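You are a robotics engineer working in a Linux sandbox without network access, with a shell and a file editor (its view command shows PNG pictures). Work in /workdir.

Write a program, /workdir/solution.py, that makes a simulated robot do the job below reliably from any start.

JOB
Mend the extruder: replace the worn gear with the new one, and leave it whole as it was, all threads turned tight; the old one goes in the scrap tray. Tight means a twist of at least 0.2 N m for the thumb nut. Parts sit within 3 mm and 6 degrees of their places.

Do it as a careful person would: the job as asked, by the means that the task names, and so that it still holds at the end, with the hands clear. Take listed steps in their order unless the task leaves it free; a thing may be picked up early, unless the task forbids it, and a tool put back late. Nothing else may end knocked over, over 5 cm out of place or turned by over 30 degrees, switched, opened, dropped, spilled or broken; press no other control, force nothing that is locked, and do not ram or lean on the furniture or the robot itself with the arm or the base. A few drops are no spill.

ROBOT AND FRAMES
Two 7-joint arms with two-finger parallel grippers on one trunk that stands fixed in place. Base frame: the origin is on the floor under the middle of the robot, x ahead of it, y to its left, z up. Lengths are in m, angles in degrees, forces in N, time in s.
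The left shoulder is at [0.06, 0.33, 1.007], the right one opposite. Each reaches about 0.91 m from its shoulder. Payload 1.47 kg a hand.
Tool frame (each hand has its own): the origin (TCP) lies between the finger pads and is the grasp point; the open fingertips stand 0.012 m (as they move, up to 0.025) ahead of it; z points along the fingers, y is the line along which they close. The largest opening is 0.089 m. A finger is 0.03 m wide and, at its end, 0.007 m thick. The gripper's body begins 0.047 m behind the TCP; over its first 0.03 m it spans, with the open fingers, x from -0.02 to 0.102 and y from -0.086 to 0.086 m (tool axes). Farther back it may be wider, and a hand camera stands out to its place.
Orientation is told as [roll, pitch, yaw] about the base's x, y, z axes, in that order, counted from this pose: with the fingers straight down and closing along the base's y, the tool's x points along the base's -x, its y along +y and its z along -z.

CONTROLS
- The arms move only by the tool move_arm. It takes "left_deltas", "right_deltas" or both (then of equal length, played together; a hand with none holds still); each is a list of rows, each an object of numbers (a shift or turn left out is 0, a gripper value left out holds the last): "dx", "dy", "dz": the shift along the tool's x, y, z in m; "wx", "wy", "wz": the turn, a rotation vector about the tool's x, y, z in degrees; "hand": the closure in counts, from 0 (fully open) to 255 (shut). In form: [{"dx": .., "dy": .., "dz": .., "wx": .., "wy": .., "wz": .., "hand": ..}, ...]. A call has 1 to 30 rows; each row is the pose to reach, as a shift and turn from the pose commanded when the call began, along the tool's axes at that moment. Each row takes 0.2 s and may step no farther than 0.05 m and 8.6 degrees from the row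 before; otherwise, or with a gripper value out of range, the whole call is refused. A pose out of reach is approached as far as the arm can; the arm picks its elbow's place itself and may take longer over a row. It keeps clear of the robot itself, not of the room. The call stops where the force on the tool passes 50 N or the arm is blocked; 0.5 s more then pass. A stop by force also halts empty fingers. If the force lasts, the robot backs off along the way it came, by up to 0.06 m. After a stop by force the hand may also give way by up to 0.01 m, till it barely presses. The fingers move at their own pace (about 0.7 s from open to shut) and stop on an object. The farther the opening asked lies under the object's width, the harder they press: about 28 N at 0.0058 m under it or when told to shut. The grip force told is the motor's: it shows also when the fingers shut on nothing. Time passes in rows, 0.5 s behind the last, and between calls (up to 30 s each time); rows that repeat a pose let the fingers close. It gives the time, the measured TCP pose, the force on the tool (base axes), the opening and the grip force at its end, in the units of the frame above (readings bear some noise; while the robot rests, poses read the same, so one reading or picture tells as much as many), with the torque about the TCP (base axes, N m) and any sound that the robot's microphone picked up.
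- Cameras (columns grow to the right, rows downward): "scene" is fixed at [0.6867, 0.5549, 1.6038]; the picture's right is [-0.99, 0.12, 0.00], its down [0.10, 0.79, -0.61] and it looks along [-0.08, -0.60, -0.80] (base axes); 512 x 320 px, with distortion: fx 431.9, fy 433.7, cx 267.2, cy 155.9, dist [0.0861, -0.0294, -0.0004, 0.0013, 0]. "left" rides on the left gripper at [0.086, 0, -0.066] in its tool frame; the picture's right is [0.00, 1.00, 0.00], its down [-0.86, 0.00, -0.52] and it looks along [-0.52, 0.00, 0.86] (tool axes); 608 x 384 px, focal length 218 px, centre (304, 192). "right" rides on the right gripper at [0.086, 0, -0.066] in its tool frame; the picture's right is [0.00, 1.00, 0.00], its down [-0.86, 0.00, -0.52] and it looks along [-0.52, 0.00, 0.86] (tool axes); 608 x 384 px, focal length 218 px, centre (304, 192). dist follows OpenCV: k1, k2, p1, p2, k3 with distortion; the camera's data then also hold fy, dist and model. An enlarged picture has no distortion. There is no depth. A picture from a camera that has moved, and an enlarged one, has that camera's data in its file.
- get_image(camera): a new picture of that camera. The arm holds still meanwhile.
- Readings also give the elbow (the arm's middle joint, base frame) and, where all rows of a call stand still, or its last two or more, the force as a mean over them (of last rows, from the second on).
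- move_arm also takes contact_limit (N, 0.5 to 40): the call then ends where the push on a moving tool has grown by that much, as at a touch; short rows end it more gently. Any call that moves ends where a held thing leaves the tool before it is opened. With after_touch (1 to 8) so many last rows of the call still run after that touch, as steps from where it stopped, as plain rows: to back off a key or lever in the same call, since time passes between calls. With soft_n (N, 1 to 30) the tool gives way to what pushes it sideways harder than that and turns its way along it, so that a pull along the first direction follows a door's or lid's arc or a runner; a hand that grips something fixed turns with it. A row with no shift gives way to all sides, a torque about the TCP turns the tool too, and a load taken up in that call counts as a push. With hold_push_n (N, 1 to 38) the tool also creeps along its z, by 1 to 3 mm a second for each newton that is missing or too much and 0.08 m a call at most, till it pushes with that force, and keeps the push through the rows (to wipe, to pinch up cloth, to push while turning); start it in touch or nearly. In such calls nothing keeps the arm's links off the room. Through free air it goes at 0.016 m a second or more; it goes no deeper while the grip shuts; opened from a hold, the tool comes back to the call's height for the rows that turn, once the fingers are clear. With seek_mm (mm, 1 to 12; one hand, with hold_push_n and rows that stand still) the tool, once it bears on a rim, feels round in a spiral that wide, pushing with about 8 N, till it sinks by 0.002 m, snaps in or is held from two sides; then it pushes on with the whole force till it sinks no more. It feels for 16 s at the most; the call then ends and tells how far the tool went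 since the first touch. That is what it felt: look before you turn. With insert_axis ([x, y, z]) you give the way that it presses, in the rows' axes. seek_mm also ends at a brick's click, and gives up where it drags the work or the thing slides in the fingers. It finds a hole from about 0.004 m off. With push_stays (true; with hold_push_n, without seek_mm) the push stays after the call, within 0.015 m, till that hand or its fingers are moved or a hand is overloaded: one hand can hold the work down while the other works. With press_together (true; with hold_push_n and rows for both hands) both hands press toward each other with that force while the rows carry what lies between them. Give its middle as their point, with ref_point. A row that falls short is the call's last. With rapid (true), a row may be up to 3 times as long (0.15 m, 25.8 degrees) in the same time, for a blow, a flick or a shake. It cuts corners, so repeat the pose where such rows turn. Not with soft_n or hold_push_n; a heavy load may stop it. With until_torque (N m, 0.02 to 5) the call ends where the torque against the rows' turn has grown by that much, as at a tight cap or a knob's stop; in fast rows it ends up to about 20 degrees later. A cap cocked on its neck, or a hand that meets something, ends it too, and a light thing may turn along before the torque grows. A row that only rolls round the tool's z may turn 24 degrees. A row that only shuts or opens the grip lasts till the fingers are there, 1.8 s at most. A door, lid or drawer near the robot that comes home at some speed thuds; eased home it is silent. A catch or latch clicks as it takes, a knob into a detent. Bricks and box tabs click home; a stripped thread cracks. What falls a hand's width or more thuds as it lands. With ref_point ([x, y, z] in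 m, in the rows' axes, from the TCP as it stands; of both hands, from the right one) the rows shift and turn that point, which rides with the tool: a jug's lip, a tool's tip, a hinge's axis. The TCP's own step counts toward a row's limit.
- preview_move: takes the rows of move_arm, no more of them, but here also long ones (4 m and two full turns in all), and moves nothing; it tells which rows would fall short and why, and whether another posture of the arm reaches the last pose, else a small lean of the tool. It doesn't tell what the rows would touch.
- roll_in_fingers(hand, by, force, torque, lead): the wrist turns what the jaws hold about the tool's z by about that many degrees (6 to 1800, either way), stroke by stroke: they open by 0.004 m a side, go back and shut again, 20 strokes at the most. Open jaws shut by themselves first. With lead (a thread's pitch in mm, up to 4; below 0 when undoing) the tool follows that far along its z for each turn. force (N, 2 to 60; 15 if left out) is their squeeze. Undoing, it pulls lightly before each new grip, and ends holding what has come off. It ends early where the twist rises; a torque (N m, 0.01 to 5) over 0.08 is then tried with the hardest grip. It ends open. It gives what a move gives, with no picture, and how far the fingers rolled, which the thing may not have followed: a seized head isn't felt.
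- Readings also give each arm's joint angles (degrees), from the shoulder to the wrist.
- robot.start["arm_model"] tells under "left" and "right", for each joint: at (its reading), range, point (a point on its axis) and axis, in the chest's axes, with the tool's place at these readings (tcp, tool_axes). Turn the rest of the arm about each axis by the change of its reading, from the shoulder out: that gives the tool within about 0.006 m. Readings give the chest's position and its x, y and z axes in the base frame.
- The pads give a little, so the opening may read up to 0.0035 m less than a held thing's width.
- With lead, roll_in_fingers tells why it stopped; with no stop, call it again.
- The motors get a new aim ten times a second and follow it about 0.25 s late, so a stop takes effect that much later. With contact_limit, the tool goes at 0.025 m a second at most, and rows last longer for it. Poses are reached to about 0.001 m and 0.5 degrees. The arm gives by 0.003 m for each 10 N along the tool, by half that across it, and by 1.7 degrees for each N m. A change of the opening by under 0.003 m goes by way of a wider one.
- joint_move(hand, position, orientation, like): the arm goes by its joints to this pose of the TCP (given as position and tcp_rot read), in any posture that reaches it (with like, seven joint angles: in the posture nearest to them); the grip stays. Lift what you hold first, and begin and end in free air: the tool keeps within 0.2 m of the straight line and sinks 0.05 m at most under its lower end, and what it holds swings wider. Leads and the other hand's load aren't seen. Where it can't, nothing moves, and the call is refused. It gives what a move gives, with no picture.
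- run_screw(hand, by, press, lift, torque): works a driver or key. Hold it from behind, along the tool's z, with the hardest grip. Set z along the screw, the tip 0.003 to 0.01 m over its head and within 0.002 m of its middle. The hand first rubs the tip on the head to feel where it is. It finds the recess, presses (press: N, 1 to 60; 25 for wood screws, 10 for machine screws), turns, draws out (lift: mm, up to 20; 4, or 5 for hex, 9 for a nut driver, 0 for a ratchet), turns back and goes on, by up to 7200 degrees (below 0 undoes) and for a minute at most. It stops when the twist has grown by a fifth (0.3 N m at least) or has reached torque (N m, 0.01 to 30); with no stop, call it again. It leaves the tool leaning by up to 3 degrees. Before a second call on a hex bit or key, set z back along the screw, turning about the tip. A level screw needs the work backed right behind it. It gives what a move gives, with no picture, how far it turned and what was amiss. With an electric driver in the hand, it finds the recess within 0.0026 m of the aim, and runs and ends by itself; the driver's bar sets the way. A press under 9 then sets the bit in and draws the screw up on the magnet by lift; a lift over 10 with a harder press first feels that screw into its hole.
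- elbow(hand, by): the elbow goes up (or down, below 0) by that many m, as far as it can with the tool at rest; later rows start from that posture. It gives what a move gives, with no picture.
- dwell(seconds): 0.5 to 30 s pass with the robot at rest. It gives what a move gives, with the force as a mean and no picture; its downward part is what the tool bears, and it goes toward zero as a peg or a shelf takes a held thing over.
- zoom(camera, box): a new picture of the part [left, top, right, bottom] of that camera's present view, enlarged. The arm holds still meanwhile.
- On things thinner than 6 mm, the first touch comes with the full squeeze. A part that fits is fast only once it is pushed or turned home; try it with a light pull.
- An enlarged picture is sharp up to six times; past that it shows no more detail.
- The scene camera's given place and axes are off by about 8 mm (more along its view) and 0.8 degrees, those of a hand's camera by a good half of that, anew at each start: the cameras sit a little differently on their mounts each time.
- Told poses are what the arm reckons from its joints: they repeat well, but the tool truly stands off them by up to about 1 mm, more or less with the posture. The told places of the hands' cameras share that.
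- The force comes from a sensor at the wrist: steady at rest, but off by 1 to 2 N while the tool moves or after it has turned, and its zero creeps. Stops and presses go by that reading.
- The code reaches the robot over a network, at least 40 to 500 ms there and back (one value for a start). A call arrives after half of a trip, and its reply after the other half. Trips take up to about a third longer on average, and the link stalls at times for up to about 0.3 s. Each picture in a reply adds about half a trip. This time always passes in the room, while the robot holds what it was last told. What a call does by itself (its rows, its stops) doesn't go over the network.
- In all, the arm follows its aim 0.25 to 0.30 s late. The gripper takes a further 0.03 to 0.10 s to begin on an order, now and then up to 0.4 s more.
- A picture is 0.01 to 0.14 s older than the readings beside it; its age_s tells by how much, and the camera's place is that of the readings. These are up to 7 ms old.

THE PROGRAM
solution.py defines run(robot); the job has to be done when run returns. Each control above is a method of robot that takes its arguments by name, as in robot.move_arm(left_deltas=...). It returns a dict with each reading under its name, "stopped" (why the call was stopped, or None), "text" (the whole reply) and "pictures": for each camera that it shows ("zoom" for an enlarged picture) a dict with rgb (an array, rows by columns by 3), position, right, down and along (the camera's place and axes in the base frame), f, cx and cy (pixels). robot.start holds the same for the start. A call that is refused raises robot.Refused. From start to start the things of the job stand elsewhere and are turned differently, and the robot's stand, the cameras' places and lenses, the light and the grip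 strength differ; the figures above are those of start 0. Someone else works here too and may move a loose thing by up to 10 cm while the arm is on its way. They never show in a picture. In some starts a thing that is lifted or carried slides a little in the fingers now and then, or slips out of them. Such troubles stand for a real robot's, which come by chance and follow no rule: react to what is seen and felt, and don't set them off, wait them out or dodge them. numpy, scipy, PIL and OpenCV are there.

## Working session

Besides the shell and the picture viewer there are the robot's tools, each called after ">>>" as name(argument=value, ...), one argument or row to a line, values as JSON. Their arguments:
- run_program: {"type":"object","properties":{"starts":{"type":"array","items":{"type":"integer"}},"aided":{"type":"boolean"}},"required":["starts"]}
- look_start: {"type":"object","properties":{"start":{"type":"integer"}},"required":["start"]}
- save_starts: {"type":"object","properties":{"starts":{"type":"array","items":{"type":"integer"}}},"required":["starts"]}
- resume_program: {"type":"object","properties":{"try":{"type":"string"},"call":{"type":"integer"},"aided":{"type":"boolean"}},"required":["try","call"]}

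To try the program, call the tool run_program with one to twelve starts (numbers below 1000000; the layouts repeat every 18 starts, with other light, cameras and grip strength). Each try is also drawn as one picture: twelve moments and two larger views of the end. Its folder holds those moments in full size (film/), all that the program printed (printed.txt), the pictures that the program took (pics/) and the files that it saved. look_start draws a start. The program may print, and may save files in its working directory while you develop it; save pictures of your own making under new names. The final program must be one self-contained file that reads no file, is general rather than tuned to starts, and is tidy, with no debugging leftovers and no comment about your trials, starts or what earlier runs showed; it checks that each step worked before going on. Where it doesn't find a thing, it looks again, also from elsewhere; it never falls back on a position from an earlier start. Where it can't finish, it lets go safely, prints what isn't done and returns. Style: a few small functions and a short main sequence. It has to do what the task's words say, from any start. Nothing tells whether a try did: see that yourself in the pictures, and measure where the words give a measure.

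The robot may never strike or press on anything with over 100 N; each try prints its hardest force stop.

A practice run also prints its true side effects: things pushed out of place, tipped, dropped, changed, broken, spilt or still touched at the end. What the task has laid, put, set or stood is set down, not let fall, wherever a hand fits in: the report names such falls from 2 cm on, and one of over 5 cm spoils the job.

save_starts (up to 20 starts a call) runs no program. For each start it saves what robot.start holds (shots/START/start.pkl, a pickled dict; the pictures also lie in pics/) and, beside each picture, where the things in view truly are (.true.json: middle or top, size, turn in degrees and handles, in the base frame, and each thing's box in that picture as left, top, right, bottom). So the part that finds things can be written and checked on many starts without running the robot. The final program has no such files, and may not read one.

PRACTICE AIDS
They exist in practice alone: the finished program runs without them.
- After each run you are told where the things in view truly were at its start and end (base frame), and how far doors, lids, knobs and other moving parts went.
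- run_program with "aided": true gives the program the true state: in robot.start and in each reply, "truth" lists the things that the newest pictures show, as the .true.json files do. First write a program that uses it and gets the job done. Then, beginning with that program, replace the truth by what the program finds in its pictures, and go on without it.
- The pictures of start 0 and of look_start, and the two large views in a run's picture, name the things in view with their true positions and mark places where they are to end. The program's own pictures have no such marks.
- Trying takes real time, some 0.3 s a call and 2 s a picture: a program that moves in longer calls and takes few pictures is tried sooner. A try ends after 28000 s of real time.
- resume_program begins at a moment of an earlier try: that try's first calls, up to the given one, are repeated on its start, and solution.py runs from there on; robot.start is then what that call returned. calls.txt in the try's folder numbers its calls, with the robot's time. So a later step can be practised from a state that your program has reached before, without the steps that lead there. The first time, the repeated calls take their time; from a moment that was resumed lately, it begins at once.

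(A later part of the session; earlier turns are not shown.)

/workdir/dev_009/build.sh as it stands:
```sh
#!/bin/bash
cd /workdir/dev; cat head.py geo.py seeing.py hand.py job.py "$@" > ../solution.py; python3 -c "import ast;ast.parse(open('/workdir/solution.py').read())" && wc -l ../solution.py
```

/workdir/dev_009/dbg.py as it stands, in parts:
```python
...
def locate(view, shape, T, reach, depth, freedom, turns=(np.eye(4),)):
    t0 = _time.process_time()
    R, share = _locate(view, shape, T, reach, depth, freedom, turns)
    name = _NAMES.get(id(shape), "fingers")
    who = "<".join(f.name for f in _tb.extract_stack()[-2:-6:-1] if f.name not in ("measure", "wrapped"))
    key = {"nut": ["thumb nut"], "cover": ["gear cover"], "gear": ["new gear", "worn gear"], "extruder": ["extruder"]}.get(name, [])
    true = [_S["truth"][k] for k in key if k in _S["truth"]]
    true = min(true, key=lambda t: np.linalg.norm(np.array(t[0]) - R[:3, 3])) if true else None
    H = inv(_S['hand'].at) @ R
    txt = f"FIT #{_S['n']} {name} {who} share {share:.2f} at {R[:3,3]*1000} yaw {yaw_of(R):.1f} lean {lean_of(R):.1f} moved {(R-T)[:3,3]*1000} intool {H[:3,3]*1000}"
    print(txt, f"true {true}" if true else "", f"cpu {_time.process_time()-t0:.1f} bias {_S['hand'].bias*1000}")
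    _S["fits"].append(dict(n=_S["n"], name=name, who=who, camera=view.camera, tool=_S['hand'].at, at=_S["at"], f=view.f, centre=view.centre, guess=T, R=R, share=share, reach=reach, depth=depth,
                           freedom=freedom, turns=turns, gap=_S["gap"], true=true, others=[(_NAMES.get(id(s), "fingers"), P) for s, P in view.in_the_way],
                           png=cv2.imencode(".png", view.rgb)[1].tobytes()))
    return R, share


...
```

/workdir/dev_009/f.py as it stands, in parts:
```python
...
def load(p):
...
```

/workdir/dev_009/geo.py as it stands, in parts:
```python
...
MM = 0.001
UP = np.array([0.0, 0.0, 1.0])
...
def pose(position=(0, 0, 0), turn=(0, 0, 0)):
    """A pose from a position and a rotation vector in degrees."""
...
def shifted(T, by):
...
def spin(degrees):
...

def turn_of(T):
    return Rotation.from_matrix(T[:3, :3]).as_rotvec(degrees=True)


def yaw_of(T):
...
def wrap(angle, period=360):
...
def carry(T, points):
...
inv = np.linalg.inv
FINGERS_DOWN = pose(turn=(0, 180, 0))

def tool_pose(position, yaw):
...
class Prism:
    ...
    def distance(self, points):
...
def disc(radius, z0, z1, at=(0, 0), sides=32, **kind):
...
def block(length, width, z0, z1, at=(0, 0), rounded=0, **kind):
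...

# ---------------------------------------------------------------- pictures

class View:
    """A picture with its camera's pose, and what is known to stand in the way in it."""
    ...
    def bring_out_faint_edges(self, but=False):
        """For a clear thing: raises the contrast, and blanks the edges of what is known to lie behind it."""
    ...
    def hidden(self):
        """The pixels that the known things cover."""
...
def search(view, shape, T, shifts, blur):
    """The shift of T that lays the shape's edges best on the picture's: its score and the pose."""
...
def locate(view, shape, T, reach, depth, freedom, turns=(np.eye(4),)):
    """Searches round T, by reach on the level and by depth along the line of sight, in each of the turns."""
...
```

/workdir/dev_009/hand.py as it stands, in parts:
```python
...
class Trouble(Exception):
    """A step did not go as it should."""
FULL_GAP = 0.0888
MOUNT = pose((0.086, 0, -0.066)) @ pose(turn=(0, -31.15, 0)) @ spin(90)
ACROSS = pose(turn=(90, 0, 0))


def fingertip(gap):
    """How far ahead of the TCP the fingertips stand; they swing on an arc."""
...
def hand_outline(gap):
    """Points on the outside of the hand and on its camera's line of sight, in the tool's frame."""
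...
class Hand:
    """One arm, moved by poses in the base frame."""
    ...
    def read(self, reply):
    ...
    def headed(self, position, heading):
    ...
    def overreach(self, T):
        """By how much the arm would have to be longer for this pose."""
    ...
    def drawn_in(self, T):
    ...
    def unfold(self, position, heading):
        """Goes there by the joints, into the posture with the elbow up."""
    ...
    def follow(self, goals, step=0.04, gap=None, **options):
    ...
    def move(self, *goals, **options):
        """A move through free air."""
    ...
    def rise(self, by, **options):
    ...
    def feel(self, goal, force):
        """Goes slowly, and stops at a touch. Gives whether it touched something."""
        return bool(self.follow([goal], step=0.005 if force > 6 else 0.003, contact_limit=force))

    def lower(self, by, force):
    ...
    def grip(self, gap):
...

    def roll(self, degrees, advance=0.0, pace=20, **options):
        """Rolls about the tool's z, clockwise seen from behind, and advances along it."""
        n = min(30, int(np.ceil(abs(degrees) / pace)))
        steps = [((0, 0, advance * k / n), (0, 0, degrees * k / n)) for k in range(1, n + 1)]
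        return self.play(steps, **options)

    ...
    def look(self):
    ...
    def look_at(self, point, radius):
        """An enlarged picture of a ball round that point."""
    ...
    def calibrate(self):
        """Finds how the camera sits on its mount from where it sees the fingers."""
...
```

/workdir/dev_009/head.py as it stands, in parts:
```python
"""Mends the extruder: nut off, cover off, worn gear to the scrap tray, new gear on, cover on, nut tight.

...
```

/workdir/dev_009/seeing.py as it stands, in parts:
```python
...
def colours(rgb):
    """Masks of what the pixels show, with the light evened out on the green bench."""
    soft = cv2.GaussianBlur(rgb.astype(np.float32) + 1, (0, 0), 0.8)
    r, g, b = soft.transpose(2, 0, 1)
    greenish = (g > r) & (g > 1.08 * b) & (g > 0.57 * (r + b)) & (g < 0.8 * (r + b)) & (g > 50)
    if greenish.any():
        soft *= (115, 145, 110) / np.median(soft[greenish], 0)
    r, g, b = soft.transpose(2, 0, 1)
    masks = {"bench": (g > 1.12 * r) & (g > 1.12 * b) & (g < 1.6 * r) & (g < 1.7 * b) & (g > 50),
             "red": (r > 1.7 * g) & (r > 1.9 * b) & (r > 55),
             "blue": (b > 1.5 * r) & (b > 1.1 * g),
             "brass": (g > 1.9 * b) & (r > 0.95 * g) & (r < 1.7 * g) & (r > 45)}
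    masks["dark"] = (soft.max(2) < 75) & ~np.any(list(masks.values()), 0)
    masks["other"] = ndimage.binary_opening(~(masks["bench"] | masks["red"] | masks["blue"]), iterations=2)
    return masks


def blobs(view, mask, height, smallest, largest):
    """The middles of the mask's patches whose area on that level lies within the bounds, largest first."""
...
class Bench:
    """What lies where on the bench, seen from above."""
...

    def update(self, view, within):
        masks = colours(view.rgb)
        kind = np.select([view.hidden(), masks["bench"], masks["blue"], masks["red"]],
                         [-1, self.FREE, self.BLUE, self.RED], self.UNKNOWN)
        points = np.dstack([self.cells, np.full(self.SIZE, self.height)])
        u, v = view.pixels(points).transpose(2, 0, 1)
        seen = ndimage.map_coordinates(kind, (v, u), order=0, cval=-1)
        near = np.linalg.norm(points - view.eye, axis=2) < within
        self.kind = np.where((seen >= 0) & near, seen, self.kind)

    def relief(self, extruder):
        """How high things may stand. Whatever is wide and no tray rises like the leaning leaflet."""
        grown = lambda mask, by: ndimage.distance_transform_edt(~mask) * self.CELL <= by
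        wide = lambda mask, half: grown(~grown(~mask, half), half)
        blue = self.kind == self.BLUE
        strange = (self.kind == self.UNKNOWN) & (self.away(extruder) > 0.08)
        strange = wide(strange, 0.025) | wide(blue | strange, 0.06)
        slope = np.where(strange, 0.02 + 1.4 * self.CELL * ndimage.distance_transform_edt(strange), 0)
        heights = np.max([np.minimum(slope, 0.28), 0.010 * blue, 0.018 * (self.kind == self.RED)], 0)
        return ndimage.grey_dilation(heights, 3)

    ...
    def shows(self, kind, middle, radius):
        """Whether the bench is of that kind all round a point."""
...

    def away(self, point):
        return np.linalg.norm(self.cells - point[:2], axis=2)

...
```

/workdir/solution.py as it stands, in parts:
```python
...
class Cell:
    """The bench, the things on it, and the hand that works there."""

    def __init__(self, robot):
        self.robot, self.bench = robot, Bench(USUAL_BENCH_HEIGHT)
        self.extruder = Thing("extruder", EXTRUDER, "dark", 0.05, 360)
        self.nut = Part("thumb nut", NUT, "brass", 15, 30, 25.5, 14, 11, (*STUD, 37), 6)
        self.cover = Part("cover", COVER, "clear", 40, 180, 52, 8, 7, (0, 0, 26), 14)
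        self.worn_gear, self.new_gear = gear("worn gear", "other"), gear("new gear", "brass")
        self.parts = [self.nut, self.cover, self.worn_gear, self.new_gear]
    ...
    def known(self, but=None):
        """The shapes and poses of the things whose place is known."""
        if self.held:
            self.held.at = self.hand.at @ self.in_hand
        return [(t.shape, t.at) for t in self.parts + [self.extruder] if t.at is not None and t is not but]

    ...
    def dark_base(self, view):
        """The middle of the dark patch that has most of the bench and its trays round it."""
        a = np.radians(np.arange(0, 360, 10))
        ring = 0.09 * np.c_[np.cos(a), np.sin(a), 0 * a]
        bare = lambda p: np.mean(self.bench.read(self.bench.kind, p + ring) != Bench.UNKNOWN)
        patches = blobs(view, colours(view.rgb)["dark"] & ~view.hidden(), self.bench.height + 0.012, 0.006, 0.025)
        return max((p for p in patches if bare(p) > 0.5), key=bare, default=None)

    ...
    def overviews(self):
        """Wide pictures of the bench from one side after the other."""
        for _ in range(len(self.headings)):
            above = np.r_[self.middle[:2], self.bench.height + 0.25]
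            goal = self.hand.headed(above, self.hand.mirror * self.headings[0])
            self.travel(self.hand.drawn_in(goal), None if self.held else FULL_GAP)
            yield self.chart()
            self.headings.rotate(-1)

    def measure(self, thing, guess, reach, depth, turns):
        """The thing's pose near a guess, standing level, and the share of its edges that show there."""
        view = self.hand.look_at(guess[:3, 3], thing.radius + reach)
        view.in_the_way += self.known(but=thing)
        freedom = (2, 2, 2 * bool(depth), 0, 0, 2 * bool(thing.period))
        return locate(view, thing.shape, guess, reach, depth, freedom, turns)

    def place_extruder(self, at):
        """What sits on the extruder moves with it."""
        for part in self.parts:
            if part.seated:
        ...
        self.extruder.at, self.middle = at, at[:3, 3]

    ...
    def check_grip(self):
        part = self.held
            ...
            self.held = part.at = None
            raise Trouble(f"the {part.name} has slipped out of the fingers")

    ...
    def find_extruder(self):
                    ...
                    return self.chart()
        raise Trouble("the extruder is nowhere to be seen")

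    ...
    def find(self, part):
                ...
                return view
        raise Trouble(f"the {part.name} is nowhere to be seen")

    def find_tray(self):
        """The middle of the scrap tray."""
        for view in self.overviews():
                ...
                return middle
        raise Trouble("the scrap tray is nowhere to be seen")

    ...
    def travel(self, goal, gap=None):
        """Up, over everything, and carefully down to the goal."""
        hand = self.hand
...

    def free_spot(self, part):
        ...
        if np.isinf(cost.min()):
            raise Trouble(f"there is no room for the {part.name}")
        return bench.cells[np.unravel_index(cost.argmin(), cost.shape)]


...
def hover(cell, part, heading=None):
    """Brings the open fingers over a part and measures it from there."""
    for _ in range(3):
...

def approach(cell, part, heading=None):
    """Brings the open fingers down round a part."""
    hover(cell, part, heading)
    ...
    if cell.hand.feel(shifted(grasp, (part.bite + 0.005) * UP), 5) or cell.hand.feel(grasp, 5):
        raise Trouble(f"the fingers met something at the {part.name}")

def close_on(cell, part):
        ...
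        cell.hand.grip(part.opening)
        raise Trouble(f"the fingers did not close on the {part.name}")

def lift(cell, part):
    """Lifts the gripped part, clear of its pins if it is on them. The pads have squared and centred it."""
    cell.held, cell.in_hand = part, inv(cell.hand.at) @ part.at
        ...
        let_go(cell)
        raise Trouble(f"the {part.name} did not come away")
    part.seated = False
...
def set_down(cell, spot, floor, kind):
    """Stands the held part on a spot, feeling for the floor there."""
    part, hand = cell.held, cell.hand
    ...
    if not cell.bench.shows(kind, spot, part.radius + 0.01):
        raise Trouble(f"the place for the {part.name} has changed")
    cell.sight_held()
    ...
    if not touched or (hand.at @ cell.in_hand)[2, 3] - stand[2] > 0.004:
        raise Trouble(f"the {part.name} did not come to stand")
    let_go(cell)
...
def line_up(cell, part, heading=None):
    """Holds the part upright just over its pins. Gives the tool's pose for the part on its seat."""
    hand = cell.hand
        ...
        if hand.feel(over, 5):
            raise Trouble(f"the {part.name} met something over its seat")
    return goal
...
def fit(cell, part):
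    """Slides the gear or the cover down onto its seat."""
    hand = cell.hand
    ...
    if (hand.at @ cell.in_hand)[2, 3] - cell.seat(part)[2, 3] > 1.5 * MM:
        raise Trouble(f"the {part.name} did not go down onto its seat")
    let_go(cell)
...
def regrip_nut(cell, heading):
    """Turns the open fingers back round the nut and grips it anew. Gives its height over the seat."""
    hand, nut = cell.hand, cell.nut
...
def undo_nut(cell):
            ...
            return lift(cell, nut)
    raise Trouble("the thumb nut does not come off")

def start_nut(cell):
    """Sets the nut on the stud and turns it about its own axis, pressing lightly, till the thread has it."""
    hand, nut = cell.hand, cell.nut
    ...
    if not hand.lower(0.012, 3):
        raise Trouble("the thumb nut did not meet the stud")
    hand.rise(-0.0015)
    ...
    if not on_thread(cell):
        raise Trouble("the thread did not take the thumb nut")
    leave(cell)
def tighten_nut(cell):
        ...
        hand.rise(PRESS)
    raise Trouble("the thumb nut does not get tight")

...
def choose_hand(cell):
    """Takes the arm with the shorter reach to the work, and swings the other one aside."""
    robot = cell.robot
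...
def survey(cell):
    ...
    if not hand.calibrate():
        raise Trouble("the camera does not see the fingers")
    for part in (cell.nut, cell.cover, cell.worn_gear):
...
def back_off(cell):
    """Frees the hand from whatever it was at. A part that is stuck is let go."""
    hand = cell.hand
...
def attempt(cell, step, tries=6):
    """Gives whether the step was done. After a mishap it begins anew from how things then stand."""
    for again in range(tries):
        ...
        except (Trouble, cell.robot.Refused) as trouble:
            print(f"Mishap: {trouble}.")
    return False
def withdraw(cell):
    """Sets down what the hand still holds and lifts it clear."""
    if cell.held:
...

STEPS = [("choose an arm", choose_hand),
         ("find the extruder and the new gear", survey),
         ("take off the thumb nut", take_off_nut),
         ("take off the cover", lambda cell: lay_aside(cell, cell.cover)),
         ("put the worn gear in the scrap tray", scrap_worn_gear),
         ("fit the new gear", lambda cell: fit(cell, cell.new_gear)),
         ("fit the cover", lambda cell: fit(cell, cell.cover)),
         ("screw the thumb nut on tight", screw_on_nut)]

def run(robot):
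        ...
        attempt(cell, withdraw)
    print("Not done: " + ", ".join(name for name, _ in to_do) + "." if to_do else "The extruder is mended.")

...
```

```bash
cd /workdir/dev; cat > job.py <<'E'


# ---------------------------------------------------------------- the things

STUD, DOWEL, IDLER = (-24, 17), (24, -17), (18.6, 2)
EXTRUDER = [block(110, 100, -60, -48, rounded=1.5), block(42, 42, -48, -5.5, rounded=5, blank=True),
            block(67.8, 51.9, -5.5, 0, rounded=1.5), disc(2.4, 0, 15),
            disc(5.9, 0, 22, STUD), disc(2.8, 22, 33.5, STUD),
            disc(6, 0, 22, DOWEL), disc(3.1, 22, 26.6, DOWEL), disc(1.6, 29.9, 30, DOWEL),
            disc(6.3, 0, 8.2, IDLER), disc(2.7, 8.2, 8.21, IDLER),
            block(8, 11, 0, 7.5, (11, 20.9)), block(8, 11, 0, 7.5, (11, -20.9))]
NUT = [disc(13, -2, 7, sides=12), disc(7, -7, -2), disc(3.3, 7, 7.01), disc(3.3, -7.01, -7)]
COVER = [block(68, 52, -4, 4, clear=True), disc(3.5, -4, 4, STUD, clear=True), disc(3.5, -4, 4, DOWEL, clear=True)]
GEAR = [disc(9, 0, 9.4), disc(8.4, 9.4, 10), disc(10, -10, 0), disc(2.75, 10, 10.01), disc(2.75, -10.01, -10)]
NOOKS = MM * np.array([(x, y, 20) for x in (-17, 17) for y in (-13, 13)]
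                      + [(x, y, -38) for x in (-42, -14, 14, 42) for y in (-40, -13, 13, 40) if np.hypot(x, y) > 30])

USUAL_BENCH_HEIGHT, PLATE_HEIGHT, TRAY_FLOOR = 0.74, 0.060, 0.004
LEANS = (-30, 50)
SEEN = 0.5


class Thing:
    """period: the turn after which it looks the same (0: round). at: its pose, None while it is lost."""

    def __init__(self, name, shape, radius, period):
        self.name, self.shape, self.radius, self.period = name, shape, radius * MM, period
        self.at = None

    def turns(self, within=180, step=5):
        half = min(self.period / 2, within)
        return [spin(a) for a in np.arange(-half, half + 1, step)]


class Part(Thing):
    """Measures in mm. holds: where on its axis the pads take it, upright and upside down. bite: how far the
    fingertips go past that. seat: its middle on the extruder. entry: how far over that it is clear of the pins.
    tilts: the ways it may come to lie."""

    def __init__(self, name, shape, colour, radius, period, width, holds, bite, seat, entry, tilts):
        super().__init__(name, shape, radius, period)
        self.colour, self.tilts, self.holds = colour, tilts, np.array(holds) * MM
        self.width, self.opening, self.bite, self.entry = width * MM, (width + 14) * MM, bite * MM, entry * MM
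        self.seat, self.seated = pose(np.array(seat) * MM), False
        self.yaws = (0, 180) if period == 180 else range(0, 360, 10)
        self.corners = np.concatenate([prism.starts for prism in shape])

    def rests(self, tilt):
        """The turns that lay it at this tilt, to every side."""
        sides = range(0, 360, 15 if tilt > 20 else 45) if tilt % 180 else (0,)
        return [spin(a) @ leaning(tilt) @ spin(-a) @ turn for a in sides for turn in self.turns(10, 10)]


def gear(name, colour):
    return Part(name, GEAR, colour, radius=13, period=0, width=18, holds=(5, -5), bite=4,
                seat=(0, 0, 10), entry=18, tilts=(0, 180, 90))


# ---------------------------------------------------------------- seeing them

class Cell:
    """The bench, the things on it, and the hand that works there."""

    def __init__(self, robot):
        self.robot, self.bench = robot, Bench(USUAL_BENCH_HEIGHT)
        self.extruder = Thing("extruder", EXTRUDER, radius=50, period=360)
        self.nut = Part("thumb nut", NUT, "brass", radius=15, period=30, width=25.5, holds=(2.5, 2.5), bite=6.5,
                        seat=(*STUD, 37), entry=6, tilts=(0, 180, 90, 45))
        self.cover = Part("cover", COVER, None, radius=40, period=180, width=52, holds=(0, 0), bite=3,
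                          seat=(0, 0, 26), entry=14, tilts=(0, 15))
        self.worn_gear, self.new_gear = gear("worn gear", "other"), gear("new gear", "brass")
        self.parts = [self.nut, self.cover, self.worn_gear, self.new_gear]
        self.hand = self.held = self.in_hand = self.middle = None
        self.headings, self.bumps = deque((40, 130, 180, 230, 320)), []

    def known(self, but=None):
        """The shapes and poses of the things whose place is known."""
        if self.held:
            self.held.at = self.hand.at @ self.in_hand
        return [(t.shape, t.at) for t in self.parts + [self.extruder] if t.at is not None and t is not but]

    def clearance(self, points, but):
        return np.min([prism.distance(carry(inv(T), points)) for shape, T in self.known(but) for prism in shape], 0)

    def seat(self, part):
        return self.extruder.at @ part.seat

    def note(self, part, at):
        """Notes where a part lies by itself, and whether that is on its pins."""
        off, level = at[:3, 3] - self.seat(part)[:3, 3], lean_of(at) < 8
        part.at = pose(at[:3, 3], (0, 0, yaw_of(at))) if level else at
        part.seated = level and np.linalg.norm(off[:2]) < 0.004 and off[2] < part.entry + MM

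    def place_extruder(self, at):
        """What sits on the extruder moves with it."""
        for part in self.parts:
            if part.seated:
                part.at = at @ (part.seat if part.at is None else inv(self.extruder.at) @ part.at)
        self.extruder.at, self.middle = at, at[:3, 3]

    def close_up(self, thing, guess, reach):
        view = self.hand.look_at(guess[:3, 3], thing.radius + reach)
        view.in_the_way += self.known(but=thing)
        return view

    def measure(self, thing, guess, reach, depth, turns):
        """The thing's pose near a guess, standing level, and the share of its edges that show there."""
        freedom = (2, 2, 2 * bool(depth), 0, 0, 2 * bool(thing.period))
        return locate(self.close_up(thing, guess, reach), thing.shape, guess, reach, depth, freedom, turns)

    def unrest(self, part, at):
        """By how much a part at this pose would float, or be sunk into something."""
        corners = carry(at, part.corners)
        clear, height = self.clearance(corners, part).min(), corners[:, 2].min() - self.bench.height
        floors = (0, TRAY_FLOOR) if self.bench.near_tray(at[:3, 3]) else (0,)
        return min(abs(min(clear, height - floor)) for floor in floors)

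    def recognise(self, part, guess, reach, depth):
        """The pose of a loose part near a guess, whichever way up it lies, and how well it suits the picture."""
        view, level = self.close_up(part, guess, reach), pose(guess[:3, 3], (0, 0, yaw_of(guess)))
        freedom, found = (2, 2, 2, 1.5, 1.5, 2 * bool(part.period)), [(guess, 0)]
        for tilt in part.tilts:
            at, share = locate(view, part.shape, level, reach, depth, freedom, part.rests(tilt))
            doubt = 0 if part is self.cover else self.unrest(part, at) / np.linalg.norm(at[:3, 3] - view.eye)
            if all(np.linalg.norm((T - at)[:3, 3]) > 0.012 for shape, T in self.known(part) if shape is GEAR):
                found.append((at, share - 15 * max(0, doubt - 0.007)))
            if found[-1][1] > 0.85:
                break
        return max(found, key=lambda f: f[1])

    def sight(self, part, reach=0.008):
        """Measures a part that lies near where it was last seen."""
        at, share = (self.measure(part, part.at, reach, 0.006, part.turns(15)) if part.seated
                     else self.recognise(part, part.at, reach, 0.008))
        if share < SEEN:
            part.at, part.seated = None, False
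            self.headings.rotate(-1)
            raise Trouble(f"the {part.name} is not where it should be")
        self.note(part, at)

    def sight_extruder(self):
        at, share = self.measure(self.extruder, self.extruder.at, 0.008, 0, self.extruder.turns(10))
        if share < SEEN:
            self.find_extruder()
            raise Trouble("the extruder was not where it should be")
        self.place_extruder(at)

    def check_grip(self):
        part = self.held
        if part and not self.hand.grips(part.width):
            self.held, part.at, part.seated = None, None, False
            raise Trouble(f"the {part.name} has slipped out of the fingers")

    def sight_held(self):
        """Measures how the part lies in the fingers, where it may slide and tip. Gives whether it was seen."""
        self.check_grip()
        part, guess, pivot = self.held, self.hand.at @ self.in_hand, inv(self.in_hand)[:3, 1]
        yaws = part.turns(10 * (part is self.nut), 10)
        turns = [pose(turn=pivot * a) @ yaw for a in range(-12, 13, 6) for yaw in yaws]
        freedom = (2, 1, 2, 0, 1.5, 0) if part is self.cover else (2, 2, 2, 1.5, 1.5, 2 * bool(part.period))
        T, share = locate(self.close_up(part, guess, 0.006), part.shape, guess, 0.005, 0.008, freedom, turns)
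        if share > SEEN:
            self.in_hand = inv(self.hand.at) @ T
        return share > SEEN

    # ------------------------------------------------------------ searching

    def chart(self):
        view = self.hand.look()
        view.in_the_way += self.known()
        self.bench.update(view)
        return view

    def overviews(self):
        """Wide pictures of the bench from one side after the other."""
        for _ in range(len(self.headings)):
            above = np.r_[self.middle[:2], self.bench.height + 0.25]
            goal = self.hand.headed(above, self.hand.mirror * self.headings[0])
            self.travel(self.hand.drawn_in(goal), None if self.held else FULL_GAP)
            yield self.chart()
            self.headings.rotate(-1)

    def dark_base(self, view):
        """The middle of the dark patch that has most of the bench and its trays round it."""
        a = np.radians(np.arange(0, 360, 10))
        ring = 0.09 * np.c_[np.cos(a), np.sin(a), 0 * a]
        bare = lambda p: np.mean(self.bench.read(self.bench.kind, p + ring) != Bench.UNKNOWN)
        patches = blobs(view, colours(view.rgb)["dark"] & ~view.hidden(), self.bench.height + 0.012, 0.006, 0.025)
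        return max((p for p in patches if bare(p) > 0.5), key=bare, default=None)

    def find_extruder(self):
        for view in self.overviews():
            view.in_the_way = view.in_the_way[:1]
            base = self.dark_base(view)
            if base is not None:
                guess = pose(np.r_[base[:2], self.bench.height + PLATE_HEIGHT])
                depth = 0.015 if self.extruder.at is None else 0
                at, share = self.measure(self.extruder, guess, 0.02, depth, self.extruder.turns())
                if share > SEEN:
                    self.place_extruder(at)
                    return self.chart()
        raise Trouble("the extruder is nowhere to be seen")

    def guesses(self, part, view):
        """Where a part might lie in a wide picture: at small patches of its colour, or a clear one's outline."""
        bench, masks = self.bench, colours(view.rgb)
        low = bench.relief(self.middle) < 0.04
        if part.colour is None:
            view.bring_out_faint_edges(but=masks["red"] | masks["blue"] | masks["dark"] | view.hidden())
            view.in_the_way = []
            middle = pose(np.r_[self.middle[:2], bench.height + 0.004])
            shifts = bench.cells[low & (bench.away(self.middle) < 0.3)] - self.middle[:2]
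            found = [search(view, part.shape[:1], middle @ turn, np.c_[shifts, 0 * shifts[:, 0]], 2.0)
                     for turn in part.turns()]
            return [T for _, T in sorted(found, key=lambda f: -f[0])[:2]]
        if part.colour == "brass":
            view.in_the_way = [(shape, T) for shape, T in view.in_the_way if shape not in (EXTRUDER, COVER)]
        area = (part.width + 0.004) ** 2
        patches = blobs(view, masks[part.colour] & ~view.hidden(), bench.height + 0.015, 0.15 * area, 4 * area)
        patches = sorted((p for p in patches if bench.read(low, p)), key=lambda p: np.linalg.norm(p - self.middle))
        return [pose(p - 0.005 * UP) for p in patches[:5]]

    def find(self, part):
        """Looks for a part that is lost: on the bench and on its seat, then in the nooks of the extruder too."""
        if part.at is not None:
            return
        for nooks in ([], NOOKS) if part.colour else ([],):
            for view in self.overviews():
                for guess in self.guesses(part, view) + [self.seat(part)] + [self.extruder.at @ pose(p) for p in nooks]:
                    at, share = self.recognise(part, guess, 0.016, 0.02)
                    if share > SEEN + 0.1:
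                        return self.note(part, at)
        raise Trouble(f"the {part.name} is nowhere to be seen")

    def find_tray(self):
        """The middle of the scrap tray."""
        for view in self.overviews():
            red = ndimage.binary_closing(colours(view.rgb)["red"], iterations=2)
            for middle in blobs(view, red, self.bench.height + 0.015, 0.007, 0.012):
                return middle
        raise Trouble("the scrap tray is nowhere to be seen")

    # ------------------------------------------------------------ choosing ways

    def costs(self, tools, part, heading=None):
        """For each pose of the tool at a part: how far it is from being in reach, clear of things and handy."""
        hand, bench, tools = self.hand, self.bench, np.array(tools)
        heading, weight = (hand.heading(hand.aim), 0.01) if heading is None else (heading, 10)
        points = np.array([carry(T, np.r_[WRIST, hand_outline(part.opening)]) for T in tools])
        sunk = (bench.read(bench.relief(self.middle), points) + bench.height - points[..., 2])[:, len(WRIST):]
        near = 0.005 - np.min([self.clearance(points + k * UP, part) for k in (0, 0.02, 0.04)], 0)
        headings = np.array([hand.heading(T) for T in tools])
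        leans = np.array([lean_of(T @ FINGERS_DOWN) for T in tools])
        cost = (np.maximum(sunk, 0).sum(1) + np.maximum(near, 0).sum(1)) / MM + 0.3 * leans
        cost += [10 * hand.overreach(T) / MM for T in tools] + weight * abs(headings - heading)
        cost += 5 * np.maximum(abs(headings - 180) - np.where(leans > 35, 45, 155), 0)
        for bump in self.bumps:
            off = inv(bump) @ tools
            alike = 1.0 * (abs(off[:, 1, 1]) > 0.9) + (off[:, 2, 2] > 0.99)
            cost += 30 * alike * (np.linalg.norm(off[:, :3, 3], axis=1) < 0.03)
        return cost

    def best(self, tools, part, heading=None, flaws=0):
        return tools[int(np.argmin(self.costs(tools, part, heading) + flaws))]

    def travel(self, goal, gap=None):
        """Up, over everything, and carefully down to the goal."""
        hand = self.hand
        height = max(self.bench.height + 0.15, goal[2, 3])
        over = [hand.drawn_in(shifted(T, max(0, height - T[2, 3]) * UP)) for T in (hand.aim, goal)]
        step = 0.02 if self.held else 0.04
        cut_short = hand.aim[2, 3] < height - 0.01 and hand.follow(over[:1], step)
        cut_short = cut_short or hand.follow(over[1:], step, gap)
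        cut_short = cut_short or over[1][2, 3] > goal[2, 3] + MM and hand.feel(goal, 8)
        self.check_grip()
        if cut_short:
            raise Trouble(f"the hand did not get there ({cut_short})")

    def free_spot(self, part, to_lean):
        """The handiest place of bare bench for a part, with room for the hand to lean either way if need be."""
        bench, hand = self.bench, self.hand
        room = np.minimum(bench.room(), bench.away(self.middle) - 0.07)
        for other in self.parts:
            if other is not part and other.at is not None:
                room = np.minimum(room, bench.away(other.at[:3, 3]) - other.radius)
        reach, grid = bench.away(hand.shoulder), 4 if to_lean else 1
        cost = (bench.away(self.middle) + 5 * np.maximum(part.radius + 0.035 - room, 0))[::grid, ::grid]
        usable = ((room > part.radius + 0.01) & (reach > 0.3) & (reach < 0.67))[::grid, ::grid]
        spots, cost = bench.cells[::grid, ::grid][usable], cost[usable]
        if not len(spots):
            raise Trouble(f"there is no room for the {part.name}")
        for lean in LEANS if to_lean else ():
            tips = [hand.headed(np.r_[spot, bench.height + 0.012], 180) for spot in spots]
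            cost += 0.01 * self.costs([T @ leaning(lean) @ pose((0, 0, -0.025)) for T in tips], part, 180)
        return spots[cost.argmin()]


# ---------------------------------------------------------------- handling parts

def righting_lean(in_hand):
    """The lean of the tool that brings a held part into the most upright of its rests that the hand can manage.
    The part tips the last few degrees by itself."""
    slant = np.degrees(np.arctan2(in_hand[0, 2], -in_hand[2, 2]))
    leans = (wrap(slant - tilt) for tilt in (0, 90, -90, 180))
    return next(np.clip(lean, *LEANS) for lean in leans if LEANS[0] - 15 <= lean <= LEANS[1] + 15)


def nestle(part, in_hand, leans):
    """Moves a part between the pads till the fingers stay off its floor at each of these leans."""
    for lean in 3 * leans:
        down = leaning(-lean)[:3, 2]
        lowest = (fingertip(part.width) - 0.0036) * down[2] + 0.0112 * abs(down[0]) + 0.0036
        sunk, way = lowest + MM - (carry(in_hand, part.corners) @ down).max(), down * (2, 0, 1)
        in_hand = shifted(in_hand, max(sunk, 0) * way / (way @ down))
    return in_hand


def grasp_of(cell, part, heading=None):
    """The best pose of the tool to grip a part from above. A part that has tipped over is gripped so that
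    it can be set down a quarter turn nearer to upright."""
    at, tools, flaws = part.at, [], []
    lying = part.period != 180 and 20 < lean_of(at) < 160
    yaw, yaws = (np.degrees(np.arctan2(at[1, 2], at[0, 2])), (0, 180)) if lying else (yaw_of(at), part.yaws)
    hold, pads = part.holds[int(lean_of(at) > 135)] * UP, (fingertip(part.width) - part.bite) * UP
    for lean in (0,) if part.seated else (0, -10, 10, -20, 20, -30, 30, LEANS[1]):
        for turn in yaws:
            in_hand = inv(tool_pose(at[:3, 3], yaw + turn) @ leaning(lean)) @ at
            later = righting_lean(in_hand)
            in_hand = nestle(part, shifted(in_hand, pads - carry(in_hand, hold)), (lean, later))
            tools.append(at @ inv(in_hand))
            flaws.append(0.7 * lean_of(FINGERS_DOWN @ leaning(later) @ in_hand) + 4 * carry(in_hand, hold)[2] / MM)
    return cell.best(tools, part, heading, flaws)


def hover(cell, part, heading=None):
    """Brings the open fingers over a part and measures it from there."""
    cell.find(part)
    cell.travel(cell.hand.drawn_in(shifted(grasp_of(cell, part, heading), 0.04 * UP)), part.opening)
    if part.seated:
        cell.sight_extruder()
    cell.sight(part, 0.003 if part.seated else 0.008)


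def approach(cell, part, heading=None):
    """Brings the open fingers down round a part."""
    hover(cell, part, heading)
    hand, grasp = cell.hand, grasp_of(cell, part)
    if np.linalg.norm(turn_of(inv(grasp) @ hand.aim)) > 35:
        cell.travel(hand.drawn_in(shifted(grasp, 0.04 * UP)))
    if hand.feel(shifted(grasp, 0.02 * UP), 5) or hand.feel(grasp, 5):
        if np.linalg.norm((hand.at - grasp)[:3, 3]) > 0.004:
            cell.bumps.append(grasp)
            raise Trouble(f"the fingers met something at the {part.name}")


def close_on(cell, part):
    cell.hand.grip(0)
    if not cell.hand.grips(part.width):
        cell.hand.grip(part.opening)
        raise Trouble(f"the fingers did not close on the {part.name}")


def lift(cell, part):
    """Lifts the gripped part, clear of its pins if it is on them. The pads have squared and centred it."""
    cell.held, cell.in_hand = part, inv(cell.hand.at) @ part.at
    cell.in_hand[1, 3] = 0
    if part is cell.cover:
        y = cell.in_hand[:3, 1]
        cell.in_hand[:3, :3] = pose(turn=np.degrees(np.cross(y, (0, np.sign(y[1]), 0))))[:3, :3] @ cell.in_hand[:3, :3]
    stuck = cell.hand.lower(-part.entry - 0.004, 5)
    cell.check_grip()
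    if stuck:
        let_go(cell)
        raise Trouble(f"the {part.name} did not come away")
    part.seated = False
    cell.sight_held()


def take(cell, part):
    if cell.held is not part:
        approach(cell, part)
        close_on(cell, part)
        lift(cell, part)


def held_square(cell):
    return lean_of(cell.in_hand @ FINGERS_DOWN) < 12 and abs(cell.in_hand[0, 3]) < 0.006


def take_square(cell, part):
    """Takes a part upright in the middle of the fingers, by way of the bench where it can't be had so at once."""
    take(cell, part)
    if not held_square(cell):
        lay_aside(cell, part)
        take(cell, part)


def release(cell):
    """Notes that the held part now stands by itself."""
    part, cell.held = cell.held, None
    cell.note(part, cell.hand.at @ cell.in_hand)


def let_go(cell):
    cell.hand.grip(cell.held.opening)
    release(cell)
    cell.hand.rise(0.03, step=0.015)


def placing(cell, spot, floor):
    """The best pose of the tool to set the held part down on a spot. A steep hand points away from the robot."""
    part, tool = cell.held, leaning(righting_lean(cell.in_hand)) @ pose(-cell.in_hand[:3, 3])
    middle = np.r_[spot[:2], floor - carry(FINGERS_DOWN @ tool @ cell.in_hand, part.corners)[:, 2].min()]
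    tipped = lean_of(FINGERS_DOWN @ tool @ cell.in_hand) > 45
    return cell.best([cell.hand.headed(middle, a) @ tool for a in range(0, 360, 15)], part, 180 if tipped else None)


def set_down(cell, spot, floor, kind):
    """Stands the held part on a spot, feeling for the floor there."""
    part, hand = cell.held, cell.hand
    cell.travel(shifted(placing(cell, spot, floor), 0.025 * UP))
    cell.chart()
    if not cell.bench.shows(kind, spot, part.radius + 0.01):
        raise Trouble(f"the place for the {part.name} has changed")
    cell.sight_held()
    goal = placing(cell, spot, floor)
    touched = hand.feel(shifted(goal, 0.008 * UP), 3) or hand.lower(0.014, 3)
    cell.check_grip()
    if not touched or hand.at[2, 3] - goal[2, 3] > 0.007:
        raise Trouble(f"the {part.name} did not come to stand")
    let_go(cell)
    cell.sight(part)


def lay_aside(cell, part):
    """Stands a part upright on the bare bench."""
    for _ in range(5):
        take(cell, part)
        to_lean = lean_of(cell.in_hand @ FINGERS_DOWN) > 35
        set_down(cell, cell.free_spot(part, to_lean), cell.bench.height, Bench.FREE)
        if lean_of(part.at) < 10:
            return
    raise Trouble(f"the {part.name} won't stand upright")


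def line_up(cell, part, heading=None):
    """Holds the part upright just over its pins. Gives the tool's pose for the part on its seat."""
    hand = cell.hand
    take_square(cell, part)
    seatings = lambda: [cell.seat(part) @ spin(a) @ inv(cell.in_hand) for a in part.yaws]
    cell.travel(hand.drawn_in(shifted(cell.best(seatings(), part, heading), (part.entry + 0.018) * UP)))
    for _ in range(4):
        cell.sight_extruder()
        if not cell.sight_held():
            lay_aside(cell, part)
            raise Trouble(f"the {part.name} was not to be seen in the fingers")
        goal = min(seatings(), key=lambda T: np.linalg.norm(turn_of(inv(T) @ hand.aim)))
        over = shifted(goal, (part.entry + 0.004) * UP)
        miss = (hand.at - over) @ cell.in_hand[:, 3]
        if np.linalg.norm(miss[:2]) < 0.7 * MM and abs(miss[2]) < 2 * MM:
            break
        if hand.feel(over, 5):
            cell.check_grip()
            raise Trouble(f"the {part.name} met something over its seat")
    return goal


def check_seated(cell, part):
    cell.sight_extruder()
    cell.sight(part, 0.003)
    off = np.linalg.norm((part.at - cell.seat(part))[:3, 3])
    if off > 2.5 * MM:
        raise Trouble(f"the {part.name} is {off / MM:.1f} mm off its seat")


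def fit(cell, part):
    """Slides the gear or the cover down onto its seat."""
    hand = cell.hand
    goal = line_up(cell, part)
    hand.lower(hand.at[2, 3] - goal[2, 3] + 0.003, 6)
    cell.check_grip()
    if (hand.at @ cell.in_hand)[2, 3] - cell.seat(part)[2, 3] > 1.5 * MM:
        raise Trouble(f"the {part.name} did not go down onto its seat")
    let_go(cell)
    check_seated(cell, part)


# ---------------------------------------------------------------- the thumb nut

PITCH, STROKE = 0.001, 270
PRESS = 0.004
TIGHT = 0.28


def regrip_nut(cell, heading):
    """Turns the open fingers back round the nut and grips it anew. Gives its height over the seat."""
    hand, nut = cell.hand, cell.nut
    hand.grip(nut.opening)
    hand.roll(hand.heading(hand.aim) - heading)
    cell.sight(nut, 0.005)
    over = nut.holds[0] + fingertip(nut.width) - nut.bite
    hand.move(hand.headed(nut.at[:3, 3] + over * UP, heading), step=0.01)
    close_on(cell, nut)
    return nut.at[2, 3] - cell.seat(nut)[2, 3]


def turn_nut(cell, degrees, **options):
    cut_short = cell.hand.roll(degrees, PITCH * degrees / 360, **options)
    cell.nut.at = shifted(cell.nut.at, -PITCH * degrees / 360 * UP) @ spin(-degrees)
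    return cut_short


def on_thread(cell):
    """A light pull tells whether the thread holds the nut. If not, the nut is left a little raised."""
    hand, start = cell.hand, cell.hand.aim
    holds = hand.follow([shifted(start, 0.003 * UP)], step=0.0005, contact_limit=3) and hand.grips(cell.nut.width)
    if holds:
        hand.move(start)
    else:
        cell.nut.at = shifted(cell.nut.at, 0.003 * UP)
    return holds


def undo_nut(cell):
    """While the nut is tight, the hand presses the extruder onto the bench so that it does not turn along."""
    hand, nut = cell.hand, cell.nut
    approach(cell, nut, heading=45)
    for stroke in range(14):
        height = regrip_nut(cell, 45)
        if stroke == 0 or height < 0.4 * MM:
            hand.rise(-PRESS)
            turn_nut(cell, -60, pace=6)
            hand.rise(PRESS)
            turn_nut(cell, 60 - STROKE)
        else:
            turn_nut(cell, -STROKE)
        if height > nut.entry - 2 * MM and not on_thread(cell):
            return lift(cell, nut)
    raise Trouble("the thumb nut does not come off")


def start_nut(cell):
    """Sets the nut on the stud and turns it about its own axis, pressing lightly, till the thread has it."""
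    hand, nut = cell.hand, cell.nut
    line_up(cell, nut, heading=315)
    touched = hand.lower(0.012, 3)
    cell.check_grip()
    if not touched:
        raise Trouble("the thumb nut did not meet the stud")
    hand.rise(-0.0015)
    axis = pose((hand.aim @ cell.in_hand)[:3, 3])
    angles = np.arange(7.5, STROKE, 7.5)
    hand.follow([axis @ pose((0, 0, -PITCH * a / 360), (0, 0, -a)) @ inv(axis) @ hand.aim for a in angles])
    hand.rise(0.0015)
    if not on_thread(cell):
        raise Trouble("the thread did not take the thumb nut")
    release(cell)


def twist_home(cell):
    """One slow stroke with the extruder pressed onto the bench. Once the nut bears on the cover it goes on
    in small steps. Gives whether the twist, read at rest, has come up to tight."""
    hand = cell.hand
    hand.rise(-PRESS)
    if any(turn_nut(cell, 45, pace=3, until_torque=0.15) for _ in range(STROKE // 45 - 1)):
        hand.rise(-PRESS)
        for _ in range(18):
            turn_nut(cell, 3)
            if hand.moment[2] > TIGHT:
                return True
    hand.rise(PRESS)
    return False


def tighten_nut(cell):
    for _ in range(16):
        if regrip_nut(cell, 315) > 1.3 * MM:
            turn_nut(cell, STROKE, until_torque=0.2)
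        elif twist_home(cell):
            cell.hand.grip(cell.nut.opening)
            cell.hand.rise(0.035, step=0.015)
            return check_seated(cell, cell.nut)
    raise Trouble("the thumb nut does not get tight")


# ---------------------------------------------------------------- the job

def choose_hand(cell):
    """Takes the arm with the shorter reach to the work, and swings the other one aside."""
    robot = cell.robot
    view = View(robot.start["pictures"]["scene"])
    cell.bench.update(view)
    cell.middle = cell.dark_base(view)
    if cell.middle is None:
        cell.middle = np.array([0.55, 0, cell.bench.height])
    masks, relief = colours(view.rgb), cell.bench.relief(cell.middle)
    level = cell.bench.height + 0.015
    places = [(cell.middle, 0.58)] + [(p, 0.63) for p in blobs(view, masks["red"], level, 0.004, 0.02)]
    places += [(p, 0.68) for p in blobs(view, masks["brass"], level, 0.0001, 0.0007) if cell.bench.read(relief, p) < 0.04]
    strain = lambda hand: max(np.linalg.norm((p - hand.shoulder)[:2]) - easy for p, easy in places)
    cell.hand, idle = sorted((Hand(robot, "left"), Hand(robot, "right")), key=strain)
    idle.unfold(idle.shoulder + (0.28, 0.08 * idle.mirror, 0.05), 180 - 130 * idle.mirror)
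    toward = (cell.middle - cell.hand.shoulder) * (1, 1, 0)
    cell.hand.unfold(cell.hand.shoulder + 0.42 * toward / np.linalg.norm(toward), 180 - 140 * cell.hand.mirror)


def survey(cell):
    hand = cell.hand
    hand.grip(0.04)
    if not hand.calibrate():
        raise Trouble("the camera does not see the fingers")
    for part in (cell.nut, cell.cover, cell.worn_gear):
        part.seated = True
    cell.find_extruder()
    cell.find(cell.new_gear)
    hover(cell, cell.nut, heading=45)
    error = cell.nut.at[2, 3] - cell.seat(cell.nut)[2, 3]
    cell.nut.at = shifted(cell.nut.at, -error * UP)
    cell.place_extruder(shifted(cell.extruder.at, error * UP))
    cell.bench.height = cell.extruder.at[2, 3] - PLATE_HEIGHT


def take_off_nut(cell):
    cell.find(cell.nut)
    if cell.nut.seated:
        undo_nut(cell)
    lay_aside(cell, cell.nut)


def scrap_worn_gear(cell):
    tray = cell.find_tray()
    take_square(cell, cell.worn_gear)
    set_down(cell, tray, cell.bench.height + TRAY_FLOOR, Bench.RED)


def screw_on_nut(cell):
    nut = cell.nut
    cell.find(nut)
    if nut.seated:
        approach(cell, nut, heading=315)
        close_on(cell, nut)
        if not on_thread(cell):
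            lift(cell, nut)
    if not nut.seated:
        start_nut(cell)
    tighten_nut(cell)


def back_off(cell):
    """Frees the hand from whatever it was at. A part that is stuck is let go."""
    hand = cell.hand
    cell.check_grip()
    if not cell.held:
        hand.grip(hand.gap + 0.012)
    stuck = hand.lower(-0.03, 10)
    cell.check_grip()
    if stuck and cell.held:
        let_go(cell)


def attempt(cell, step, tries=10):
    """Gives whether the step was done. After a mishap it begins anew from how things then stand."""
    for again in range(tries):
        try:
            if again and cell.hand:
                back_off(cell)
            step(cell)
            return True
        except (Trouble, cell.robot.Refused) as trouble:
            print(f"Mishap: {trouble}.")
    return False


def withdraw(cell):
    """Sets down what the hand still holds and lifts it clear."""
    if cell.held:
        lay_aside(cell, cell.held)
    cell.hand.grip(cell.hand.gap + 0.012)
    cell.hand.move(cell.hand.drawn_in(shifted(cell.hand.aim, (cell.bench.height + 0.25 - cell.hand.aim[2, 3]) * UP)))


STEPS = [("choose an arm", choose_hand),
         ("find the extruder and the new gear", survey),
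         ("take off the thumb nut", take_off_nut),
         ("take off the cover", lambda cell: lay_aside(cell, cell.cover)),
         ("put the worn gear in the scrap tray", scrap_worn_gear),
         ("fit the new gear", lambda cell: fit(cell, cell.new_gear)),
         ("fit the cover", lambda cell: fit(cell, cell.cover)),
         ("screw the thumb nut on tight", screw_on_nut)]


def run(robot):
    cell = Cell(robot)
    to_do = list(STEPS)
    while to_do and attempt(cell, to_do[0][1]):
        to_do.pop(0)
    if cell.hand:
        attempt(cell, withdraw)
    print("Not done: " + ", ".join(name for name, _ in to_do) + "." if to_do else "The extruder is mended.")
E
python3 - <<'E'
import re
def sub(p,a,b):
    s=open(p).read(); assert s.count(a)==1,(p,a,s.count(a)); open(p,'w').write(s.replace(a,b))
sub('geo.py','''def turn_of(T):''','''def leaning(degrees):
    """A turn about y. On the tool, one above 0 raises the camera's side."""
    return pose(turn=(0, degrees, 0))


def lean_of(T):
    return np.degrees(np.arccos(np.clip(T[2, 2], -1, 1)))


def turn_of(T):''')
sub('geo.py','FINGERS_DOWN = pose(turn=(0, 180, 0))','FINGERS_DOWN = leaning(180)')
sub('seeing.py','def update(self, view, within):','def update(self, view):\n        """Takes in what a picture shows steeply enough from above."""')
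sub('seeing.py','axis=2) < within','axis=2) < 1.7 * (view.eye[2] - self.height)')
sub('seeing.py','''    def away(self''','''    def near_tray(self, point):
        return np.isin(self.kind[self.away(point) < 0.025], (self.BLUE, self.RED)).any()

    def away(self''')
sub('seeing.py','''    masks["other"] = ndimage.binary_opening(~(masks["bench"] | masks["red"] | masks["blue"]), iterations=2)''',
'''    coloured = masks["bench"] | masks["red"] | masks["blue"] | ndimage.binary_dilation(masks["brass"], iterations=2)
    masks["other"] = ndimage.binary_opening(~coloured, iterations=2)''')
sub('hand.py','MOUNT = pose((0.086, 0, -0.066)) @ pose(turn=(0, -31.15, 0)) @ spin(90)','MOUNT = pose((0.086, 0, -0.066)) @ leaning(-31.15) @ spin(90)')
sub('hand.py','ACROSS = pose(turn=(90, 0, 0))\n','ACROSS = pose(turn=(90, 0, 0))\nWRIST = np.array([(x, y, z) for y in (-0.05, 0, 0.05) for x, z in ((-0.06, -0.16), (-0.1, -0.21), (-0.125, -0.25))])\n')
sub('hand.py','''        """Goes slowly, and stops at a touch. Gives whether it touched something."""
        return bool(self.follow([goal], step=0.005 if force > 6 else 0.003, contact_limit=force))''','''        """Goes slowly, and stops at a touch. Gives why it stopped, if it did."""
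        return self.follow([goal], step=0.005 if force > 6 else 0.003, contact_limit=force)''')
sub('hand.py','''    def roll(self''','''    def grips(self, width):
        return abs(self.gap - width) < 3.5 * MM

    def roll(self''')
E
cat build.sh; cat > /tmp/a.py <<'E'
exec(open('/workdir/dev/f.py').read())
import time
class R: pass
ims=[]
for s in range(18):
    r=R(); r.start=pickle.load(open(f'/workdir/shots/{s}/start.pkl','rb'))
    tr={t['name']:t for t in json.load(open(glob.glob(f'/workdir/shots/{s}/pics/*scene.true.json')[0])) } if 0 else None
    c=Cell(r); Hand.unfold=lambda *a:None
    choose_hand(c)
    c.extruder.at=pose(np.r_[c.middle[:2],.8],(0,0,-135)); 
    t0=time.time(); spot=c.free_spot(c.nut,True); t1=time.time()-t0
    out=f"{s} {c.hand.side} spot {spot*1000} reach {np.linalg.norm(spot-c.hand.shoulder[:2]):.2f} t{t1:.1f}"
    for part in (c.nut,c.new_gear):
        at=pose(np.r_[spot,0])@leaning(180)
        for k in range(3):
            at[2,3]+=.74-carry(at,part.corners)[:,2].min(); part.at=at
            t0=time.time(); g=grasp_of(c,part); t1=time.time()-t0
            c.held,c.in_hand=part,inv(g)@at
            p=placing(c,spot,.74); at=p@c.in_hand; c.held=None
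            sl=lambda T: np.degrees(np.arcsin(T[2,0]))
            out+=f" | L{sl(g):.0f} h{c.hand.heading(g):.0f}>L{sl(p):.0f} h{c.hand.heading(p):.0f} {lean_of(at):.0f}"
            if s==0: print(part.name,c.in_hand[:3,3]*1000,t1,c.costs([g,p],part))
            l=lean_of(at); hinge=np.cross(UP,at[:3,2]); at=pose(at[:3,3],hinge/(np.linalg.norm(hinge)+1e-9)*(round(l/90)*90-l))@pose(turn=turn_of(at))
            if lean_of(at)<5: break
        part.at=None
    print(out)
E
python3 /tmp/a.py
```

```text
#!/bin/bash
cd /workdir/dev; cat head.py geo.py seeing.py hand.py job.py "$@" > ../solution.py; python3 -c "import ast;ast.parse(open('/workdir/solution.py').read())" && wc -l ../solution.py
thumb nut [-7.9 -0.  21.6] 0.2746767997741699 [16.4 33.3]
thumb nut [ 1.2  0.  23.2] 0.03451037406921387 [16.8  9.2]
new gear [ 0.5  0.  26.4] 0.30310797691345215 [ 9.1 18. ]
new gear [-3.9  0.  24.1] 0.024605274200439453 [31.2 16.3]
0 left spot [548.  56.] reach 0.56 t0.3 | L50 h149>L-30 h180 100 | L50 h180>L-30 h31 10 | L-30 h30>L50 h180 100 | L-30 h180>L50 h149 10
1 left spot [548. 152.] reach 0.52 t0.2 | L50 h200>L-30 h180 100 | L50 h180>L-30 h31 10 | L-30 h31>L50 h180 100 | L-30 h180>L50 h180 10
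2 left spot [612. 184.] reach 0.57 t0.3 | L50 h165>L-30 h180 100 | L50 h180>L-30 h31 10 | L-30 h25>L50 h180 100 | L-30 h180>L50 h149 10
3 left spot [516.  -8.] reach 0.57 t0.2 | L50 h156>L-30 h180 100 | L50 h180>L-30 h31 10 | L-30 h27>L50 h180 100 | L-30 h180>L50 h149 10
4 left spot [484.  56.] reach 0.50 t0.2 | L50 h152>L-30 h180 100 | L50 h180>L-30 h31 10 | L-30 h34>L50 h180 100 | L-30 h180>L50 h149 10
5 right spot [516.  -8.] reach 0.56 t0.2 | L50 h205>L-30 h180 100 | L50 h180>L-30 h329 10 | L-30 h334>L50 h180 100 | L-30 h180>L50 h211 10
6 right spot [436.  -8.] reach 0.50 t0.2 | L50 h200>L-30 h180 100 | L50 h180>L-30 h329 10 | L-30 h329>L50 h180 100 | L-30 h180>L50 h211 10
7 left spot [356. -40.] reach 0.47 t0.2 | L50 h140>L-30 h180 100 | L50 h180>L-30 h31 10 | L-30 h32>L50 h180 100 | L-30 h180>L50 h149 10
8 right spot [468.  72.] reach 0.57 t0.2 | L50 h196>L-30 h180 100 | L50 h180>L-30 h195 10 | L-30 h335>L50 h180 100 | L-30 h180>L50 h211 10
9 right spot [436.  72.] reach 0.55 t0.2 | L50 h224>L-30 h180 100 | L50 h180>L-30 h329 10 | L-30 h332>L50 h180 100 | L-30 h180>L50 h211 10
10 left spot [340.  56.] reach 0.39 t0.2 | L50 h164>L-30 h180 100 | L50 h180>L-30 h92 10 | L-30 h86>L50 h180 100 | L-30 h180>L50 h149 10
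11 left spot [596. 168.] reach 0.56 t0.3 | L50 h136>L-30 h180 100 | L50 h180>L-30 h31 10 | L-30 h27>L50 h180 100 | L-30 h180>L50 h149 10
12 right spot [372.  88.] reach 0.52 t0.2 | L50 h218>L-30 h180 100 | L50 h180>L-30 h254 10 | L-30 h255>L50 h180 100 | L-30 h180>L50 h211 10
13 left spot [516. 104.] reach 0.51 t0.2 | L50 h176>L-30 h180 100 | L50 h180>L-30 h31 10 | L-30 h37>L50 h180 100 | L-30 h180>L50 h149 10
14 right spot [452.  24.] reach 0.53 t0.2 | L50 h198>L-30 h180 100 | L50 h180>L-30 h329 10 | L-30 h327>L50 h180 100 | L-30 h180>L50 h211 10
15 left spot [516.  40.] reach 0.54 t0.2 | L50 h152>L-30 h180 100 | L50 h180>L-30 h31 10 | L-30 h33>L50 h180 100 | L-30 h180>L50 h149 10
16 left spot [420. -40.] reach 0.52 t0.2 | L50 h165>L-30 h180 100 | L50 h180>L-30 h31 10 | L-30 h26>L50 h180 100 | L-30 h180>L50 h149 10
17 left spot [532. 136.] reach 0.51 t0.2 | L50 h172>L-30 h180 100 | L50 h180>L-30 h31 10 | L-30 h33>L50 h180 100 | L-30 h180>L50 h149 10
```

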